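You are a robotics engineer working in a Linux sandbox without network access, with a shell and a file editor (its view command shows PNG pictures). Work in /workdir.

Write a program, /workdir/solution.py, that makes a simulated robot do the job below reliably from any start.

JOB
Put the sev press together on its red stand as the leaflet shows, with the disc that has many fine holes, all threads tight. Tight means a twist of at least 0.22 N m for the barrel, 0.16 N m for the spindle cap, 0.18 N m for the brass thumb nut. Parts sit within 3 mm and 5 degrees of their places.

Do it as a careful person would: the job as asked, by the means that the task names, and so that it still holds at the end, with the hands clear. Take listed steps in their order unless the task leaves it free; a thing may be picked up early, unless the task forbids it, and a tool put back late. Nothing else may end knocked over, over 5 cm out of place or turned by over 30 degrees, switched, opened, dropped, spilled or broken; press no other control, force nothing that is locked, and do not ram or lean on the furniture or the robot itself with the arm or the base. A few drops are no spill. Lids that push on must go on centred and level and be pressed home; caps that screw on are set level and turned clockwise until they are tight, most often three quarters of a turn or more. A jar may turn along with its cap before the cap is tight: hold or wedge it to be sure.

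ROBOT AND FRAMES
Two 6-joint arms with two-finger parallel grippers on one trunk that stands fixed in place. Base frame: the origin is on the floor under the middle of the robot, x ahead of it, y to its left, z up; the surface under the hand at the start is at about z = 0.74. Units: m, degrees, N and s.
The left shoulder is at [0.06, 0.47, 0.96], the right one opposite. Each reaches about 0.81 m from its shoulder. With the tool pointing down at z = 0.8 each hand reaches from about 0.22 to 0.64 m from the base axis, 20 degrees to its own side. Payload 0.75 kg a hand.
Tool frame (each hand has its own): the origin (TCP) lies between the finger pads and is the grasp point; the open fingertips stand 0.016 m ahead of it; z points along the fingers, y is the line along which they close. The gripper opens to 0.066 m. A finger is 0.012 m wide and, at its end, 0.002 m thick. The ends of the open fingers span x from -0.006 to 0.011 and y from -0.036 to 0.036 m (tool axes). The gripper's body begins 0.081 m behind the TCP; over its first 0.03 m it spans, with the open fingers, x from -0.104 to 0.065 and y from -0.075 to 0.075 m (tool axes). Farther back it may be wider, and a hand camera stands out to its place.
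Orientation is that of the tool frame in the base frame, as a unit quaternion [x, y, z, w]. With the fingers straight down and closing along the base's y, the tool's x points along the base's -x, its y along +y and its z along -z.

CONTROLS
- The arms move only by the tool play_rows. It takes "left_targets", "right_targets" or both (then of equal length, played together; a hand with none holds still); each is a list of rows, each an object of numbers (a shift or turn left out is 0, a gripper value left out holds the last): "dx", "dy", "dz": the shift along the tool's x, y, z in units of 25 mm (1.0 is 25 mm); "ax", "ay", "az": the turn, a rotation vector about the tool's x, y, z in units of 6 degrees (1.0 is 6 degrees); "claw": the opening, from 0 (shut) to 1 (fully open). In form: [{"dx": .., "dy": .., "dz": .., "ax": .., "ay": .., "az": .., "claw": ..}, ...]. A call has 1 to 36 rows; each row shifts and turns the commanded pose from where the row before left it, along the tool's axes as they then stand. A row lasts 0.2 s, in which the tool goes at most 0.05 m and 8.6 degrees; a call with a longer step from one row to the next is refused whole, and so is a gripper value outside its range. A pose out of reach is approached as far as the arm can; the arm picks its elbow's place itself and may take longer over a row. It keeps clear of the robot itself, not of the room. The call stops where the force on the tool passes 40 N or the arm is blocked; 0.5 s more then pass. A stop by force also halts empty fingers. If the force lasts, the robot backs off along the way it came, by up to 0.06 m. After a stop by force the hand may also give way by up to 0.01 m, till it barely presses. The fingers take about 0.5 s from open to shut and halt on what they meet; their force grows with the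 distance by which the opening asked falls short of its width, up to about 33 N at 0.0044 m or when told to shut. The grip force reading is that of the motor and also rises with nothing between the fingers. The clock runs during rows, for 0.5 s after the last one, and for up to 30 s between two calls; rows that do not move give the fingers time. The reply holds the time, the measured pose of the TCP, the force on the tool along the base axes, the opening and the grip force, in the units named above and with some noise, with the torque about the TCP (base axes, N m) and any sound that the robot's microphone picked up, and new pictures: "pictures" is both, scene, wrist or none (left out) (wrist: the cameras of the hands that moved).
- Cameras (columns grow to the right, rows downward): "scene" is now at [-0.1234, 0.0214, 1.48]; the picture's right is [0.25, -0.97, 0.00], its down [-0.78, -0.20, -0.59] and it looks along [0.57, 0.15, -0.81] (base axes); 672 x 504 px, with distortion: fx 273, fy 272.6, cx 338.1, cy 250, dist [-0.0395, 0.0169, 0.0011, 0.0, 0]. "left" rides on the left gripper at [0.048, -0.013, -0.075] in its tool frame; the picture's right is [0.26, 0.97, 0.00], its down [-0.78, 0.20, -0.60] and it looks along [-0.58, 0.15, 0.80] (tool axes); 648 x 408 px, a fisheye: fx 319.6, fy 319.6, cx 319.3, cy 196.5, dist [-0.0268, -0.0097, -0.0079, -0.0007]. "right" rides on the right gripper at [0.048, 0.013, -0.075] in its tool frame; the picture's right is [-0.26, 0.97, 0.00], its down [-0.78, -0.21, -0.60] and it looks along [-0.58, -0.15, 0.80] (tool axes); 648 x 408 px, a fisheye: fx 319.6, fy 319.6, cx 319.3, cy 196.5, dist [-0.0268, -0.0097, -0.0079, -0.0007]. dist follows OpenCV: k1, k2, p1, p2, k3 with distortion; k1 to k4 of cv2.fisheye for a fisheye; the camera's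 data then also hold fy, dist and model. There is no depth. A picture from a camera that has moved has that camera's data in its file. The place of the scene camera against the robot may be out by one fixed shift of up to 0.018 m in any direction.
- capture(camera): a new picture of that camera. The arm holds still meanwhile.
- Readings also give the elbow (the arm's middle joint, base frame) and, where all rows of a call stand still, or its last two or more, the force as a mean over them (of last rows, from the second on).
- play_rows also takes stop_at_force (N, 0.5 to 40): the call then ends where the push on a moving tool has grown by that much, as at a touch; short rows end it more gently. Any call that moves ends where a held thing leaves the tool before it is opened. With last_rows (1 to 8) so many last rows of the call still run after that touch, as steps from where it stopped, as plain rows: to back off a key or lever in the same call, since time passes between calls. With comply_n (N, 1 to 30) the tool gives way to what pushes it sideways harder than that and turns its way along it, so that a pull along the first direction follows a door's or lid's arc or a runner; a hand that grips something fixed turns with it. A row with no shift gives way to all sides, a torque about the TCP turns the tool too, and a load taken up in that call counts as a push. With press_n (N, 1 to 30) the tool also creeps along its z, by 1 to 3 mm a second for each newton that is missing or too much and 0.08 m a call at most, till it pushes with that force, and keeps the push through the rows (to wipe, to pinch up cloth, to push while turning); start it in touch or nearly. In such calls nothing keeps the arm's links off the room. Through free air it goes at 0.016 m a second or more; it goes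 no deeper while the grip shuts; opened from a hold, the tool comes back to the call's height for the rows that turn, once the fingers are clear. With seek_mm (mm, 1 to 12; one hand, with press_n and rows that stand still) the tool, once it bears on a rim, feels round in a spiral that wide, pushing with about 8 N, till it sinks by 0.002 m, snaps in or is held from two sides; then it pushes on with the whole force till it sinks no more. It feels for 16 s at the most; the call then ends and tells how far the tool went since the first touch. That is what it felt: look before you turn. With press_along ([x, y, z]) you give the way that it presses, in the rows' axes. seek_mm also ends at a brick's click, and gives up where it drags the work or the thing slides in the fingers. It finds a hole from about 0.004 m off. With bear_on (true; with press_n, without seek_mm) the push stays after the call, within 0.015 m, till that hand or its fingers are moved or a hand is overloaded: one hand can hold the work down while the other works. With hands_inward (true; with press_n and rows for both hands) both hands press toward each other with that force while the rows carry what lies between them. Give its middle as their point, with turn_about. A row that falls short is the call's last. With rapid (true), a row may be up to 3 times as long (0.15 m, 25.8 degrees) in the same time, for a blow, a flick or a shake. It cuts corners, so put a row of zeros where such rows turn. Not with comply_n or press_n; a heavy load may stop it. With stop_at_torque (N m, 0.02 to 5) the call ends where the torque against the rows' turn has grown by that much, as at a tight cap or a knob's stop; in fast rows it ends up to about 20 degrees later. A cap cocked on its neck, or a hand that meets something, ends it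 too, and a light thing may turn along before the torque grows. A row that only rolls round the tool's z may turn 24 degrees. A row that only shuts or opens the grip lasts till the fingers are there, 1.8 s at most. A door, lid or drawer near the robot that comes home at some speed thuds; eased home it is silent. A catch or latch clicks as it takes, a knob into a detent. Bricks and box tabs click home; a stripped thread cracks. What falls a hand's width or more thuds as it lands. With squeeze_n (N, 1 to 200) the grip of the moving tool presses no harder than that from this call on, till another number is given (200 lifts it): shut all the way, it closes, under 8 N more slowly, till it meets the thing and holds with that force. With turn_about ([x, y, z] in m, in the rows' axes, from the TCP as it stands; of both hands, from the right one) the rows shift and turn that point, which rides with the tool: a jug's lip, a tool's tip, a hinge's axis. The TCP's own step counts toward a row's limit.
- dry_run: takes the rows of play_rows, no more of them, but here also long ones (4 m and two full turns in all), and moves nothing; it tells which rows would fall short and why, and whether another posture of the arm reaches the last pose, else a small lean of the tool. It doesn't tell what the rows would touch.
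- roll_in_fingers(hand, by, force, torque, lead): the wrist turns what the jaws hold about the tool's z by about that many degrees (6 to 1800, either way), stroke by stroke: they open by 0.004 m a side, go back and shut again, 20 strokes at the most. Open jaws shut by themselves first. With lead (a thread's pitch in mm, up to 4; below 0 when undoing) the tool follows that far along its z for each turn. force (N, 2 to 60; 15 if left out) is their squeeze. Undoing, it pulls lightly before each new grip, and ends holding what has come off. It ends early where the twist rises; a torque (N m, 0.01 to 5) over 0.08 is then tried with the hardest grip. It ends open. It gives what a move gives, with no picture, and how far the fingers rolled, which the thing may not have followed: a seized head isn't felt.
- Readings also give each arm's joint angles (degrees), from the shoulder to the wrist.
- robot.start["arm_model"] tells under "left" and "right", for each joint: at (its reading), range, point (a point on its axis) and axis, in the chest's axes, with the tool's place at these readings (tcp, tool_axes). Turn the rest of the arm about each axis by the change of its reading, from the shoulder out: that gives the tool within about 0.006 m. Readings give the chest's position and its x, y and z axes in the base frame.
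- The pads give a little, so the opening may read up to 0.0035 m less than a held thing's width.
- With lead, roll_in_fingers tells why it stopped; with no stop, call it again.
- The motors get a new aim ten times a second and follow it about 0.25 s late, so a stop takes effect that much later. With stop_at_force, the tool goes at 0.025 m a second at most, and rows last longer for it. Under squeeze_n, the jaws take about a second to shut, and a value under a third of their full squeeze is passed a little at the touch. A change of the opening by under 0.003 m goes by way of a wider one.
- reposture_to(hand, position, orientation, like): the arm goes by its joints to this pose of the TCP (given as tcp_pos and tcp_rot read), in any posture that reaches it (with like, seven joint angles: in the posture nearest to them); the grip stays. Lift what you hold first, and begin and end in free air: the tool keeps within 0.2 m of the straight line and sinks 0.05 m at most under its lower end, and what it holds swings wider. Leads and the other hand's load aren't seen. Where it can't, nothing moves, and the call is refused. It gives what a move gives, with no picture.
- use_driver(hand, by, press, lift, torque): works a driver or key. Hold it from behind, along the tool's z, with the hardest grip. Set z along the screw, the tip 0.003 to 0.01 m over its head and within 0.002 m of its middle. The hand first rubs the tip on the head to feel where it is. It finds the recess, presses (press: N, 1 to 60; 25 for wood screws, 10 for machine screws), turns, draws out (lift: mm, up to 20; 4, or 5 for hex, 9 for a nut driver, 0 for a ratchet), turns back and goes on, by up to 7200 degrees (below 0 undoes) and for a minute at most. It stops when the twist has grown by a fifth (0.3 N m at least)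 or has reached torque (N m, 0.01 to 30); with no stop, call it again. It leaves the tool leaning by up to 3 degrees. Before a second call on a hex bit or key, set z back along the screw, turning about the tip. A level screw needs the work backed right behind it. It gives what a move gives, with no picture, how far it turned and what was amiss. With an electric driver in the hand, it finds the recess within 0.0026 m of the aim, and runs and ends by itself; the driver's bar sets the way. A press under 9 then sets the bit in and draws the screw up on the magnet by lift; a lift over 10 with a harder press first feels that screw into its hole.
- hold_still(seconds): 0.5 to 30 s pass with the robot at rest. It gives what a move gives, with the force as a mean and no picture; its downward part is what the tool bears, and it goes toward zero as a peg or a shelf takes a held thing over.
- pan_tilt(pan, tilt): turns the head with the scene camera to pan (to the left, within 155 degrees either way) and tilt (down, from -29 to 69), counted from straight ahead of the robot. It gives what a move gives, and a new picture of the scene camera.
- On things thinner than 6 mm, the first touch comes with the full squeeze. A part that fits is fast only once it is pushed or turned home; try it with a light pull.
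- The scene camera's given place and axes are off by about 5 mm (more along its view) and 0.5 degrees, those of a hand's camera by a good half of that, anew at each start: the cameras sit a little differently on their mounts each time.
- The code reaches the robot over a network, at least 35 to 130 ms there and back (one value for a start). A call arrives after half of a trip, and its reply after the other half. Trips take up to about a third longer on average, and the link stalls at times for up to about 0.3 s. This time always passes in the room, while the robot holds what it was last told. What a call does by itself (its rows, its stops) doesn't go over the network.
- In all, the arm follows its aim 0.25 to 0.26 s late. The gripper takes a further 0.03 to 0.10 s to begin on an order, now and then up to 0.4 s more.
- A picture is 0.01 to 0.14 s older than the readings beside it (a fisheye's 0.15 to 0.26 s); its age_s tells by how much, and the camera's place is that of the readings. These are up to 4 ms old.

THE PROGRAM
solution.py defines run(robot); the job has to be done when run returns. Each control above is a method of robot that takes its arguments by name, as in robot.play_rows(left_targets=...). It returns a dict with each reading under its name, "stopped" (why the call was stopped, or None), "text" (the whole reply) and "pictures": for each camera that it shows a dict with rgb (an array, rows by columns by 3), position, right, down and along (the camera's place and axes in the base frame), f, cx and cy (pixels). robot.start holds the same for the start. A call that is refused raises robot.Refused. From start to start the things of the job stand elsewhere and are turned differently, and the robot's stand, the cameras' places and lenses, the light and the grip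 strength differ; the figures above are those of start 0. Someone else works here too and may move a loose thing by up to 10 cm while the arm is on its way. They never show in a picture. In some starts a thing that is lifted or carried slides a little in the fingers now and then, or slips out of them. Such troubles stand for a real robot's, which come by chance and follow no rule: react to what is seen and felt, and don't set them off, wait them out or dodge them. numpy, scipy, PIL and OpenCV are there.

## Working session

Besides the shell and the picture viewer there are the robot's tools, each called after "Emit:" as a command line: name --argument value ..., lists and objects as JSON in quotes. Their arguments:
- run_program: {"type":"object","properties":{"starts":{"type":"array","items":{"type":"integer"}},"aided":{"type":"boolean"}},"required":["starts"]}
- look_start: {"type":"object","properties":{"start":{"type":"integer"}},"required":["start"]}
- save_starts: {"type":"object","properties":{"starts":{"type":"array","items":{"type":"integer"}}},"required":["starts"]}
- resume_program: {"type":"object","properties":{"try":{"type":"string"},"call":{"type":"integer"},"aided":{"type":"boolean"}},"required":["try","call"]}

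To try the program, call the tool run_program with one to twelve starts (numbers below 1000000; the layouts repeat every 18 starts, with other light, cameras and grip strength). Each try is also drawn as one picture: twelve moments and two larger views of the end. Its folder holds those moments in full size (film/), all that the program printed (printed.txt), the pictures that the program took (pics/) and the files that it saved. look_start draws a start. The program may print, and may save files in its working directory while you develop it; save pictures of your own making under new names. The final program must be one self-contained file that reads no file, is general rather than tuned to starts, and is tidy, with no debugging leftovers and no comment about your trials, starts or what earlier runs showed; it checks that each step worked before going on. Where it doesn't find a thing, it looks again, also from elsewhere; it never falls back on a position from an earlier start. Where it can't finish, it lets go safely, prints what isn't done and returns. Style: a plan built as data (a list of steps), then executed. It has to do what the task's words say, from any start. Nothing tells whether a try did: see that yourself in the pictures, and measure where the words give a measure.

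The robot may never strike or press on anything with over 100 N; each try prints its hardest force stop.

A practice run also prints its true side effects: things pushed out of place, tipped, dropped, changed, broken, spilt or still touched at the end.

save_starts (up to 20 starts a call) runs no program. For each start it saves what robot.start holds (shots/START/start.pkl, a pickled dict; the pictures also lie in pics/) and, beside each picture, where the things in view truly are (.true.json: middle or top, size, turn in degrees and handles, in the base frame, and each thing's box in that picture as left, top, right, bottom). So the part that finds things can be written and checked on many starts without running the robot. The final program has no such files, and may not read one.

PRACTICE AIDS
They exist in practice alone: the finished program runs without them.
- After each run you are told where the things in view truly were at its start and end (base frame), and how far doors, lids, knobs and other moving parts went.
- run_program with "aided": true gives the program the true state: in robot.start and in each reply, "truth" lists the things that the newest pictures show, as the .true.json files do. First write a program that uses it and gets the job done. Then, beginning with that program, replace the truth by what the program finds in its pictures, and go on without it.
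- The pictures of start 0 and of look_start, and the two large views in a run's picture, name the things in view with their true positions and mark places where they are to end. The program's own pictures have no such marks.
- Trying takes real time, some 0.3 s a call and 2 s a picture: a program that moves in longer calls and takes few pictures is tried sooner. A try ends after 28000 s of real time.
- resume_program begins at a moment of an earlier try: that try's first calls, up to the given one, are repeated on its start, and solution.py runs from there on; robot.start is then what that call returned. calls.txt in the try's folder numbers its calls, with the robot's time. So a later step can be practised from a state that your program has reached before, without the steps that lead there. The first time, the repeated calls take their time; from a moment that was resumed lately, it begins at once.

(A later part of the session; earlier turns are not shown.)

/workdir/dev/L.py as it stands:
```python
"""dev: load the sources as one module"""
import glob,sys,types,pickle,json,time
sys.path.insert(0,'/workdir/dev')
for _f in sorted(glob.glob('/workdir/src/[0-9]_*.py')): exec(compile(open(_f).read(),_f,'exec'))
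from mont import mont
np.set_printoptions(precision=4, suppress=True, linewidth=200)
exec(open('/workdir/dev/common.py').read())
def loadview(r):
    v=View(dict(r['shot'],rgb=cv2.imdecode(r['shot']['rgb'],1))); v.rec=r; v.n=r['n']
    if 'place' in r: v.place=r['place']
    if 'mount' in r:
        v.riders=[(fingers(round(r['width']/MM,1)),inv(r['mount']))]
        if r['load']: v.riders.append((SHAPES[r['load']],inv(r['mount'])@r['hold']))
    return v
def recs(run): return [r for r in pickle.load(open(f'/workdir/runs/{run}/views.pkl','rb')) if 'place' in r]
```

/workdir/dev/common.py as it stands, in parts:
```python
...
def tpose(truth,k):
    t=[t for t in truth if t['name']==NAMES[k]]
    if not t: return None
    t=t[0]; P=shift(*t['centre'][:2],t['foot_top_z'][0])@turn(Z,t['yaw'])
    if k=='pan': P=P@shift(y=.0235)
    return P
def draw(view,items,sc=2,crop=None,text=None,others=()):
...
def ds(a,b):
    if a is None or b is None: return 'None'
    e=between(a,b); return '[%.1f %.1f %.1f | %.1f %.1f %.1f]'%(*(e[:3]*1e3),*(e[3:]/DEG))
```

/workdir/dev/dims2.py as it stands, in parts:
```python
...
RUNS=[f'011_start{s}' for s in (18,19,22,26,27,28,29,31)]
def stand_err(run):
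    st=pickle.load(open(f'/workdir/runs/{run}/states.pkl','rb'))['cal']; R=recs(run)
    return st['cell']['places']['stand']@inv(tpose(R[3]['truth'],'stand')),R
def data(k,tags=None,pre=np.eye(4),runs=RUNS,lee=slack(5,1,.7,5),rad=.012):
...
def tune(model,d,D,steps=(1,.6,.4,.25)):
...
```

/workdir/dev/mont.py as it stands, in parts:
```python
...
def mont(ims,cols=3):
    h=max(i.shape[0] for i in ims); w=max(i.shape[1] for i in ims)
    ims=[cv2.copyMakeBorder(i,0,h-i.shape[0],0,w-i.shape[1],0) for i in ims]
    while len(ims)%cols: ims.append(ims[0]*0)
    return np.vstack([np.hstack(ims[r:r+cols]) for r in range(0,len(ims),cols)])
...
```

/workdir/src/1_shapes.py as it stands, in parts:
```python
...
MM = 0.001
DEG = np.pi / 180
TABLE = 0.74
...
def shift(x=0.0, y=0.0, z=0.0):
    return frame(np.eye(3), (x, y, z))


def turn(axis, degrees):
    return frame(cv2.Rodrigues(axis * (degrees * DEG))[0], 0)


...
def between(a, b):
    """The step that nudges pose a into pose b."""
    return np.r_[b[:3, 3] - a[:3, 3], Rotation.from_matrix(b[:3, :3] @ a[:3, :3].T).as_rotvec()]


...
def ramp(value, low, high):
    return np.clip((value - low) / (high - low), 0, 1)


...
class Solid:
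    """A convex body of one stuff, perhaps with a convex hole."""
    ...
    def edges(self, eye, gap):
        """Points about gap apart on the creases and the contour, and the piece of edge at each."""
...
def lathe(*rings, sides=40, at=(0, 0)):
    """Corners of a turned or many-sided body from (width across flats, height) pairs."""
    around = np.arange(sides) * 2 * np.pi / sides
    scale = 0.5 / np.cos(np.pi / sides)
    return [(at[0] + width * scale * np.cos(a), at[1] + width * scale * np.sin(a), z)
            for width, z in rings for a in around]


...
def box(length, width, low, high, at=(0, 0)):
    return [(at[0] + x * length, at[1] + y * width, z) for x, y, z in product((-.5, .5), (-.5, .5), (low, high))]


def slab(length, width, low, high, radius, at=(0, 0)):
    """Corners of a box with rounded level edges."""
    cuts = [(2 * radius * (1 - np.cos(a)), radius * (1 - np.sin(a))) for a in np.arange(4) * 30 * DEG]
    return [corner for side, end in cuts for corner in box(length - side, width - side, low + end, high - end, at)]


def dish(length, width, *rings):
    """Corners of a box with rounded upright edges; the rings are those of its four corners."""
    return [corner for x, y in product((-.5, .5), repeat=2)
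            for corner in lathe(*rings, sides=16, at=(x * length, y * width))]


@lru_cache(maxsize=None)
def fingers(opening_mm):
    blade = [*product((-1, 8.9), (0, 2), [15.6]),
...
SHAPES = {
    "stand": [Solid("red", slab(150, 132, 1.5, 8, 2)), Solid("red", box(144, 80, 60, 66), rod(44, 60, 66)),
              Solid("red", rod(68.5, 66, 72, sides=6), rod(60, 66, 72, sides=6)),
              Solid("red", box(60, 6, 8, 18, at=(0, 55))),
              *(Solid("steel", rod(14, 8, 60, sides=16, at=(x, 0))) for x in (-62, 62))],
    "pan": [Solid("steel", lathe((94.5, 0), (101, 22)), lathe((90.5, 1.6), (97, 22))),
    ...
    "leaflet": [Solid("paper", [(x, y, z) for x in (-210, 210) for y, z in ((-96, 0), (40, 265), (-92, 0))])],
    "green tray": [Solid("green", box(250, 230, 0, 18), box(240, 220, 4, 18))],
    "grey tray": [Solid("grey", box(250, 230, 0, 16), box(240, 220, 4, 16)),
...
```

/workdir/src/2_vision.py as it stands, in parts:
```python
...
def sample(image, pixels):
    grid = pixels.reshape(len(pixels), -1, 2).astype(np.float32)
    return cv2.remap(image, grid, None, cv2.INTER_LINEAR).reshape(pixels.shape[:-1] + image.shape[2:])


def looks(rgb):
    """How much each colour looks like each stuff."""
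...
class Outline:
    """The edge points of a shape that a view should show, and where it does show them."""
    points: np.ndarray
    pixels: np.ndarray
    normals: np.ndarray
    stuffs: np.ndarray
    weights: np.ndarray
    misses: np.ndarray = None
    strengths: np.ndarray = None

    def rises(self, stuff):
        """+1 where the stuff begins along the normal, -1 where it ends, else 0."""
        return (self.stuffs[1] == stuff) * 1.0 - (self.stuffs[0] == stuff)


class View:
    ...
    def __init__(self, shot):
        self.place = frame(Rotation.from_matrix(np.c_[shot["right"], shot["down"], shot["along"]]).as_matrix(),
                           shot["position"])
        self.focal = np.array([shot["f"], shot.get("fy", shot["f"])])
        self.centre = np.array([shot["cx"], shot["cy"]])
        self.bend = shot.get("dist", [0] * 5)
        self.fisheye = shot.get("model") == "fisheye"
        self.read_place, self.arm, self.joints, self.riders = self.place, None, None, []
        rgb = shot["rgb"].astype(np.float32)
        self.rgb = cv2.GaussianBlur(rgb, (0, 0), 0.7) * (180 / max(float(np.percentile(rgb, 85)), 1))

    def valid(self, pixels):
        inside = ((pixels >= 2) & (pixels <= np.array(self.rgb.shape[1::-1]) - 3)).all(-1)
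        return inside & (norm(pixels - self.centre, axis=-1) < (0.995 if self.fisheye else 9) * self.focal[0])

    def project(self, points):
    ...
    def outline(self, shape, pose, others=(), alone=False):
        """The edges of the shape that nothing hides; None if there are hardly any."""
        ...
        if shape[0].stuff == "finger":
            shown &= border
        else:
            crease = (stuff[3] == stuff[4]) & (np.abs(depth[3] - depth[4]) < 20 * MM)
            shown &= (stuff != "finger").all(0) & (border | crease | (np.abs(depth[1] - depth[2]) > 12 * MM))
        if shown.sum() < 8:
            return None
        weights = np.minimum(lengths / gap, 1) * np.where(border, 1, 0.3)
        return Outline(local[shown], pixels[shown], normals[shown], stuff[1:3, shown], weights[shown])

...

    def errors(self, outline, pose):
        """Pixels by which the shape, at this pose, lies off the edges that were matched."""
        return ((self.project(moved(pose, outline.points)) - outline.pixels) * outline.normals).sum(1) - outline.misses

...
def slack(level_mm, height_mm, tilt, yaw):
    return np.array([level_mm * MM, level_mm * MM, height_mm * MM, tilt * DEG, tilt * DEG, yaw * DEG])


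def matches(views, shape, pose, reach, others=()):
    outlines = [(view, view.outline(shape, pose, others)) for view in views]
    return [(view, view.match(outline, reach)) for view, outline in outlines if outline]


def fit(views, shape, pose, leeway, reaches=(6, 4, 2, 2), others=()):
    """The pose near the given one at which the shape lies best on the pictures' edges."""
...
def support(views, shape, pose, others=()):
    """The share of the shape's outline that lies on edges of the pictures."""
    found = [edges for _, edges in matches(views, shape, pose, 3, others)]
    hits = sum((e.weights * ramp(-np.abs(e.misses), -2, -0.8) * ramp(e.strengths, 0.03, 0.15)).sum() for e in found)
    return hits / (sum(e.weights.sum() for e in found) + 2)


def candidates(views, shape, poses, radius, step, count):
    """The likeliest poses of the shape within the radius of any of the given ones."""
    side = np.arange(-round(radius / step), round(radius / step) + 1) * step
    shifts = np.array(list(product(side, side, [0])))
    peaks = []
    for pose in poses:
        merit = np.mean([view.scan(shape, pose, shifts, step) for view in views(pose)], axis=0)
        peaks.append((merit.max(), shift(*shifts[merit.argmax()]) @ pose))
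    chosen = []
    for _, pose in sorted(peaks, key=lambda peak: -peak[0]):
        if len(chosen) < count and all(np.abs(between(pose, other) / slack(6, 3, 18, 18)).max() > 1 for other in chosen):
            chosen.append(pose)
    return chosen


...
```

View /workdir/pics/a.png

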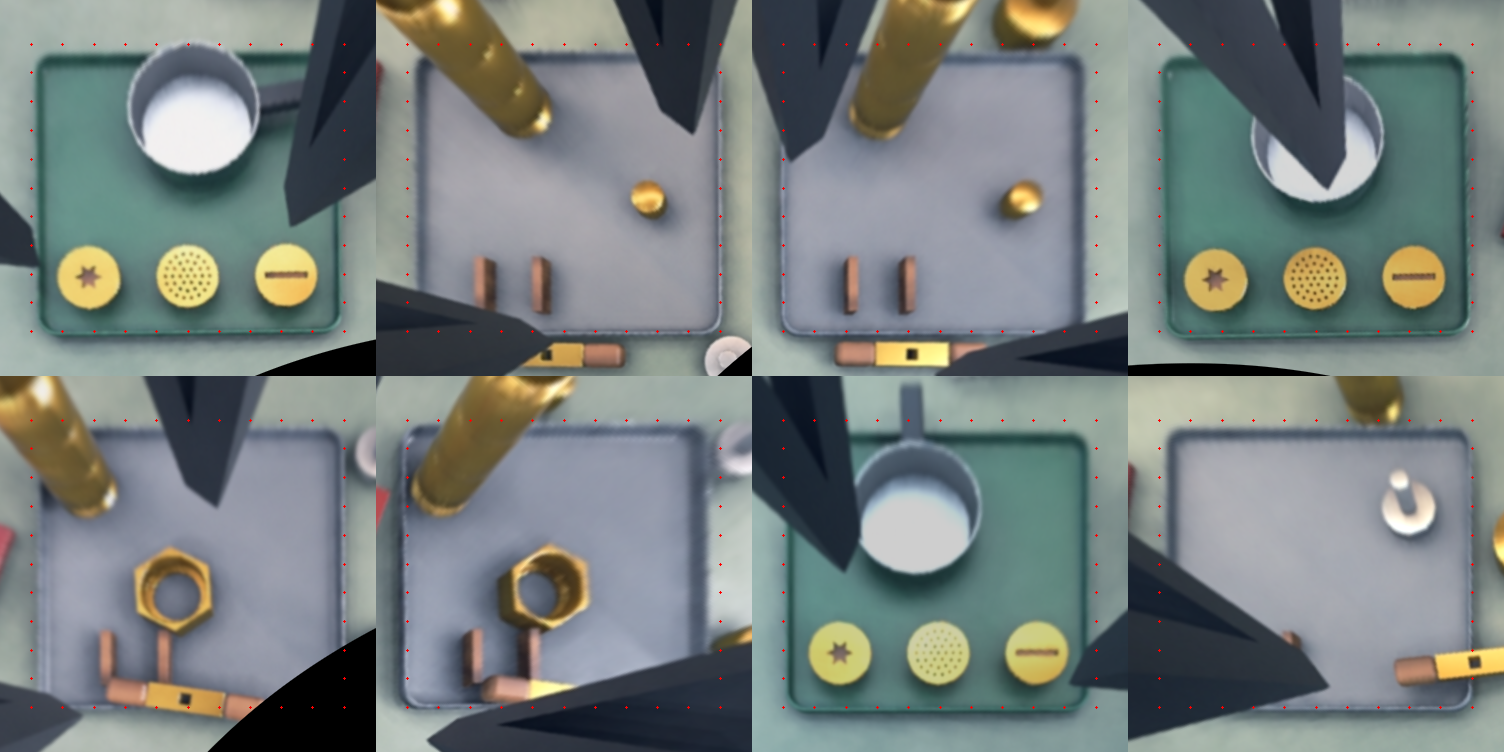

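```bash
cd /workdir && cat > /tmp/t.py <<'E'
exec(open('/workdir/dev/dims2.py').read())
for k,stuff in (('grey tray','grey'),('green tray','green')):
    m=lambda d:[Solid(stuff,dish(250-d['c'],230-d['c'],(d['c']-d['b'],0),(d['c']-d['t'],d['h'])),dish(250-d['c'],230-d['c'],(d['c']-d['bi'],4),(d['c']-d['ti'],d['h'])))]
    d=dict(h=10,c=26,b=3,t=0,bi=13,ti=8); SHAPES[k]=m(d)
    D=data(k,['survey'],runs=RUNS,lee=slack(8,1,.2,2)); D=sorted(D,key=lambda e:-e[0].outline(SHAPES[k],e[1]).weights.sum())[:12]
    tune(m,d,D,(2,1,.5)); print([ds(e[2],e[1]) for e in D[:6]])
E
export OPENBLAS_NUM_THREADS=1; time python3 /tmp/t.py
```

```text
0.768 {'h': 9.5, 'c': 27.5, 'b': 3, 't': 0, 'bi': 4.0, 'ti': 4} [0.92 0.88 0.83 0.78 0.84 0.94 0.93 0.83 0.9  0.79 0.89 0.88]
['[-2.1 -1.3 -1.5 | 0.0 0.1 0.2]', '[1.9 5.8 0.9 | -0.0 -0.1 -0.3]', '[0.0 2.8 -1.6 | -0.0 0.2 0.7]', '[-0.1 0.6 -1.4 | 0.0 -0.0 0.2]', '[1.0 -1.2 -0.5 | 0.0 0.1 -0.0]', '[1.5 1.6 -1.1 | 0.0 0.1 0.0]']
0.744 {'h': 9.5, 'c': 27, 'b': 3, 't': 0, 'bi': 2, 'ti': 8} [0.95 0.78 0.79 0.73 0.87 0.81 0.95 0.85 0.84 0.8  0.9  0.76]
['[0.8 2.5 -1.2 | -0.0 -0.2 0.9]', '[-3.3 -0.6 -1.0 | 0.2 -0.2 -0.1]', '[0.2 -0.9 -0.4 | 0.1 -0.1 -0.3]', '[0.3 1.9 -1.5 | -0.1 -0.2 0.6]', '[0.3 1.7 -0.6 | 0.1 -0.1 -0.4]', '[-0.3 0.6 -1.1 | 0.1 -0.1 0.3]']
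real	0m19.319s
user	0m18.:00s
sys	0m0.316s
```

```bash
cd /workdir && python3 - <<'E'
s=open('src/1_shapes.py').read()
a=s.index('    "green tray": [')
s=s[:a]+'''    "green tray": [tray("green")],
    "grey tray": [tray("grey"), *(Solid("wood", box(8, 40, 4, 16, at=(x, -76))) for x in (-67, -23))],
}
SHAPES["spare disc"] = SHAPES["other spare disc"] = SHAPES["disc"]
'''
s=s.replace('''def dish(length, width, *rings):
    """Corners of a box with rounded upright edges; the rings are those of its four corners."""
    return [corner for x, y in product((-.5, .5), repeat=2)
            for corner in lathe(*rings, sides=16, at=(x * length, y * width))]
''','''def tray(stuff):
    def rounded(*rings):
        return [corner for at in product((-111, 111), (-101, 101)) for corner in lathe(*rings, sides=12, at=at)]

    return Solid(stuff, rounded((24, 0), (27, 9.5)), rounded((21, 4), (22, 9.5)))
''')
open('src/1_shapes.py','w').write(s)
s=open('src/2_vision.py').read()
s=s.replace("    stuffs: np.ndarray\n","    stuffs: np.ndarray\n    flanks: np.ndarray\n").replace("stuff[1:3, shown], weights","stuff[1:3, shown], stuff[3:, shown], weights")
s=s.replace('''    def errors(self, outline, pose):''','''    def hits(self, outline):
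        """For each matched point, from 0 to 1: it lies on an edge, with brass beside it just where that belongs."""
        colour = sample(self.rgb, np.stack([outline.pixels + side * outline.normals for side in (-4, 4)]))
        brass = looks(colour)["brass"]
        right = np.where(outline.flanks == "brass", np.maximum(2 * brass, colour.max(2) > self.white), 1.5 - 1.5 * brass)
        right = np.where(np.isin(outline.flanks, ("wood", "red")), 1, np.minimum(right, 1)).prod(0)
        return right * ramp(-np.abs(outline.misses), -2, -0.8) * ramp(outline.strengths, 0.03, 0.15)

    def errors(self, outline, pose):''')
s=s.replace('''        self.rgb = cv2.GaussianBlur(rgb, (0, 0), 0.7) * (180 / max(float(np.percentile(rgb, 85)), 1))
''','''        gain = 180 / max(float(np.percentile(rgb[::4, ::4], 85)), 1)
        self.rgb, self.white = cv2.GaussianBlur(rgb, (0, 0), 0.7) * gain, 240 * gain
''')
a=s.index('    found = [edges for _, edges in matches(views, shape, pose, 3'); b=s.index('def candidates')
s=s[:a]+'''    found = matches(views, shape, pose, 3, others)
    return sum(edges.weights @ view.hits(edges) for view, edges in found) / (sum(e.weights.sum() for _, e in found) + 2)


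'''+s[b:]
open('src/2_vision.py','w').write(s)
E
cat > /tmp/t.py <<'E'
exec(open('/workdir/dev/dims2.py').read())
K=['pan','ring','disc','barrel','piston','cap','handle','nut']
Y0={'pan':range(0,360,15),'ring':(0,20,40),'handle':range(0,180,10)}
for run in RUNS[:8]:
    E,R=stand_err(run); V=[loadview(r) for r in R if r.get('tag')=='survey' and r['side']!='scene']; T=[r for r in R if r.get('tag')=='survey'][-1]['truth']
    good={k:[] for k in K}; bad={k:[] for k in K}; t0=time.process_time()
    for v in V:
        free=v.free()
        tiles=[np.array([x,y,TABLE+.002]) for x in np.arange(.28,.7,.12) for y in np.arange(-.4,.7,.12)]
        tiles=[t for t in tiles if norm(t-v.place[:3,3])<.46 and v.valid(v.project(t))]
        for k in K:
            poses=[shift(*t)@shift(z=.016*(k=='disc'))@turn(Z,y) for t in tiles for y in Y0.get(k,[0])]
            for p in candidates(lambda _:[v],SHAPES[k],poses,.06,.005,3):
                p=fit([v],SHAPES[k],p,slack(10,3,6 if k=='handle' else .5,15)); sh=support([v],SHAPES[k],p)
                ok=min(norm(between(E@tpose(T,j),p)[:2]) for j in ([k] if k!='disc' else ['disc','slit','star']))<.013
                (good if ok else bad)[k].append(round(float(sh),2))
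    print(run,len(tiles),round(time.process_time()-t0),' '.join(f"{k}:{sorted(good[k])[::-1][:3]}/{max(bad[k])}" for k in K).replace('0.','.'))
E
export OPENBLAS_NUM_THREADS=1; time python3 /tmp/t.py
```

```text
011_start18 12 18 pan:[.61, .61, .6]/.59 ring:[.9, .89, .42]/.41 disc:[.95, .94, .93]/.56 barrel:[.79, .74, .44]/.54 piston:[.79, .63]/.49 cap:[.85, .74, .64]/.58 handle:[.83, .76]/.54 nut:[.81, .71, .65]/.69
011_start19 11 18 pan:[.64, .59, .57]/.47 ring:[.84, .83, .38]/.37 disc:[.93, .92]/.54 barrel:[.4]/.31 piston:[.7, .35]/.6 cap:[.81, .75, .75]/.38 handle:[.56]/.32 nut:[.79]/.48
011_start22 11 18 pan:[.83, .73, .63]/.56 ring:[.84, .83, .82]/.29 disc:[.95, .94, .94]/.49 barrel:[.71, .67, .42]/.5 piston:[.79, .73, .65]/.55 cap:[.74, .67]/.37 handle:[.68]/.29 nut:[.74, .58]/.53
011_start26 12 18 pan:[.76, .7, .7]/.48 ring:[.82, .81, .75]/.2 disc:[.95, .95, .94]/.46 barrel:[.8, .79, .72]/.38 piston:[.72, .71, .68]/.54 cap:[.76]/.36 handle:[.68]/.39 nut:[.76]/.71
011_start27 12 18 pan:[.57, .54, .38]/.55 ring:[.89, .8, .78]/.31 disc:[.85, .84, .81]/.56 barrel:[.85, .75, .73]/.49 piston:[.66]/.67 cap:[.72, .69]/.64 handle:[.75]/.38 nut:[.43]/.68
011_start28 12 18 pan:[.64, .5, .5]/.51 ring:[.92, .92, .54]/.38 disc:[.95, .95, .95]/.55 barrel:[.61, .54, .48]/.39 piston:[.78, .72]/.52 cap:[.77, .75, .71]/.31 handle:[.76, .71, .58]/.34 nut:[.7, .66, .51]/.44
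011_start29 12 19 pan:[.69, .59, .56]/.48 ring:[.92, .91, .61]/.27 disc:[.95, .94, .94]/.65 barrel:[.77, .75, .7]/.45 piston:[.84, .83, .58]/.55 cap:[.93, .86]/.61 handle:[.61]/.28 nut:[.75, .71]/.66
011_start31 12 19 pan:[.63, .57, .52]/.57 ring:[.87, .86, .81]/.35 disc:[.94, .94, .94]/.5 barrel:[.77]/.43 piston:[.73, .73, .72]/.42 cap:[.81, .78]/.45 handle:[.67, .35]/.32 nut:[.82, .5]/.65
real	2m26.130s
user	2m26.030s
sys	0m0.080s
```

```bash
cd /workdir && cat > /tmp/t.py <<'E'
exec(open('/workdir/dev/dims2.py').read())
ims=[]
m=lambda d:[Solid("steel", lathe((d['b'], 0), (d['t'], d['h'])), lathe((d['bi'], 1.6), (d['ti'], d['h']))),Solid("dark", box(d['w'], d['e']-50, d['z0'], d['z1'], at=(0, -(d['e']+50)/2)))]
d=dict(b=94.5,t=101,h=22,bi=90.5,ti=97,w=17.5,e=97,z0=13,z1=22); D=data('pan'); tune(m,d,D,(2,1,.5,.3))
ims+=[draw(e[0],[(m(d),e[1])],1.6,(390,390)) for e in D[:4]]
m=lambda d:[Solid("brass", box(d['L'], d['W'], 7-d['t']/2, 7+d['t']/2), box(d['q'], d['q'], 7-d['t']/2, 7+d['t']/2)),*(Solid("wood", slab(d['e']-d['L']/2, d['w'], 0, 14, d['r'], at=(x*(d['e']+d['L']/2)/2, 0))) for x in (-1, 1))]
d=dict(L=67.5,W=19,t=7.8,q=10,e=62,w=20,r=4); D=data('handle',runs=[RUNS[i] for i in (0,1,4,7)]); tune(m,d,D,(1,.5,.3))
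ims+=[draw(e[0],[(m(d),e[1])],1.6,(390,390)) for e in D[:4]]
cv2.imwrite('pics/a.png',mont(ims,4))
E
export OPENBLAS_NUM_THREADS=1; time python3 /tmp/t.py
```

```text
0.704 {'b': 90.5, 't': 101, 'h': 22, 'bi': 94.0, 'ti': 97.5, 'w': 16.7, 'e': 97, 'z0': 13, 'z1': 22} [0.83 0.93 0.78 0.84 0.73 0.82 0.87 0.73]
0.642 {'L': 67.5, 'W': 19, 't': 7.3, 'q': 9.5, 'e': 62, 'w': 19.5, 'r': 4.5} [0.49 0.75 0.77 0.59 0.5  0.74 0.78 0.67]
real	0m8.698s
user	0m8.579s
sys	0m0.116s
```

View /workdir/pics/a.png

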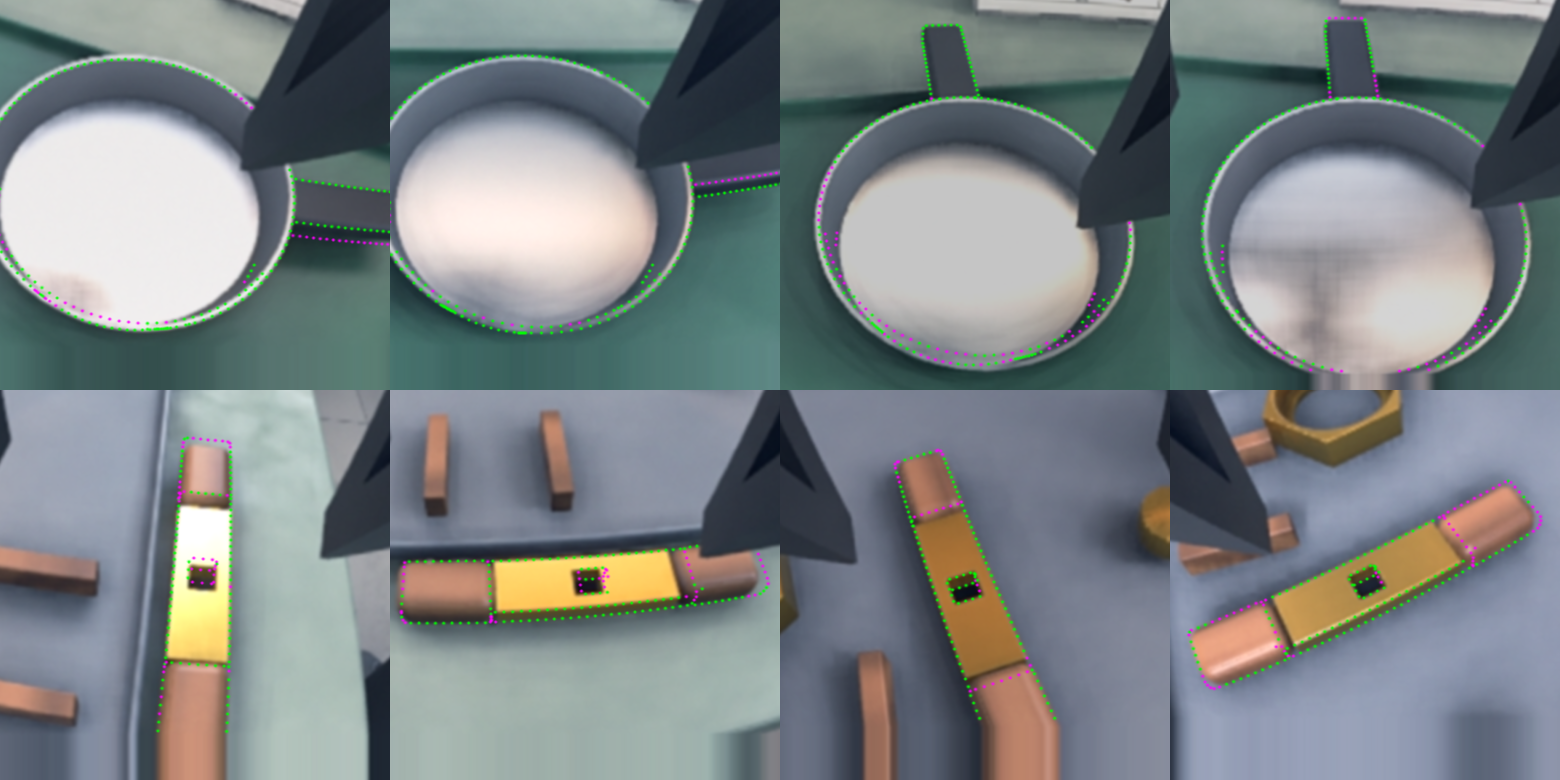

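```bash
cd /workdir && python3 - <<'E'
s=open('src/1_shapes.py').read()
a=s.index('def slab('); b=s.index('def tray(')
s=s[:a]+'''def rounded(length, width, *rings, at=(0, 0)):
    """Corners of a box that has the turned body of the rings at each of its upright edges."""
    return [corner for x, y in product((-.5, .5), repeat=2)
            for corner in lathe(*rings, sides=12, at=(at[0] + x * length, at[1] + y * width))]


def slab(length, width, low, high, radius, at=(0, 0)):
    """Corners of a box with all its edges rounded."""
    cuts = [(2 * radius * np.cos(a) * np.cos(15 * DEG), radius * (1 - np.sin(a))) for a in np.arange(4) * 30 * DEG]
    rings = [(across, z) for across, inset in cuts for z in (low + inset, high - inset)]
    return rounded(length - 2 * radius, width - 2 * radius, *rings, at=at)


def tray(stuff):
    return Solid(stuff, rounded(222, 202, (24, 0), (27, 9.5)), rounded(222, 202, (21, 4), (22, 9.5)))


'''+s[s.index('@lru_cache(maxsize=None)\ndef fingers'):]
open('src/1_shapes.py','w').write(s)
E
cat > /tmp/t.py <<'E'
exec(open('/workdir/dev/dims2.py').read())
ims=[]
m=lambda d:[Solid("steel", lathe((d['bi']+4, 0), (d['t'], d['h'])), lathe((d['bi'], 1.6), (d['ti'], d['h']))),Solid("dark", box(d['w'], d['e']-50, d['z0'], d['z1'], at=(0, -(d['e']+50)/2)))]
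d=dict(t=101,h=22,bi=85,ti=97,w=17,e=97,z0=15,z1=22); SHAPES['pan']=m(d); D=data('pan'); tune(m,d,D,(2,1,.5,.3))
ims+=[draw(e[0],[(m(d),e[1])],1.6,(390,390)) for e in D[:4]]
m=lambda d:[Solid("brass", box(d['L'], d['W'], 7-d['t']/2, 7+d['t']/2), box(d['q'], d['q'], 7-d['t']/2, 7+d['t']/2)),*(Solid("wood", slab(d['e']-d['i'], d['w'], 0, 14, d['r'], at=(x*(d['e']+d['i'])/2, 0))) for x in (-1, 1))]
d=dict(L=66,i=32,W=19,t=7.8,q=9.5,e=62,w=20,r=4); SHAPES['handle']=m(d); D=data('handle',runs=[RUNS[i] for i in (0,1,4,7)])
for e in D: e[1]=max((fit([e[0]],m(d),e[1]@shift(x*MM),e[3]) for x in (-4,-2,0,2,4)),key=lambda p:support([e[0]],m(d),p))
tune(m,d,D,(1,.5,.3)); print([len(s.planes) for s in m(d)])
ims+=[draw(e[0],[(m(d),e[1])],1.6,(390,390)) for e in D[:4]]
cv2.imwrite('pics/a.png',mont(ims,4))
E
export OPENBLAS_NUM_THREADS=1; time python3 /tmp/t.py
```

```text
0.706 {'t': 101, 'h': 22, 'bi': 82.8, 'ti': 101, 'w': 16.5, 'e': 96.7, 'z0': 15, 'z1': 22} [0.82 0.94 0.86 0.8  0.8  0.82 0.72 0.85]
0.733 {'L': 65.4, 'i': 31, 'W': 19, 't': 7.5, 'q': 9.5, 'e': 61.7, 'w': 19.3, 'r': 4} [0.52 0.88 0.88 0.71 0.62 0.81 0.86 0.77]
[6, 114, 114]
real	0m10.560s
user	0m10.458s
sys	0m0.092s
```

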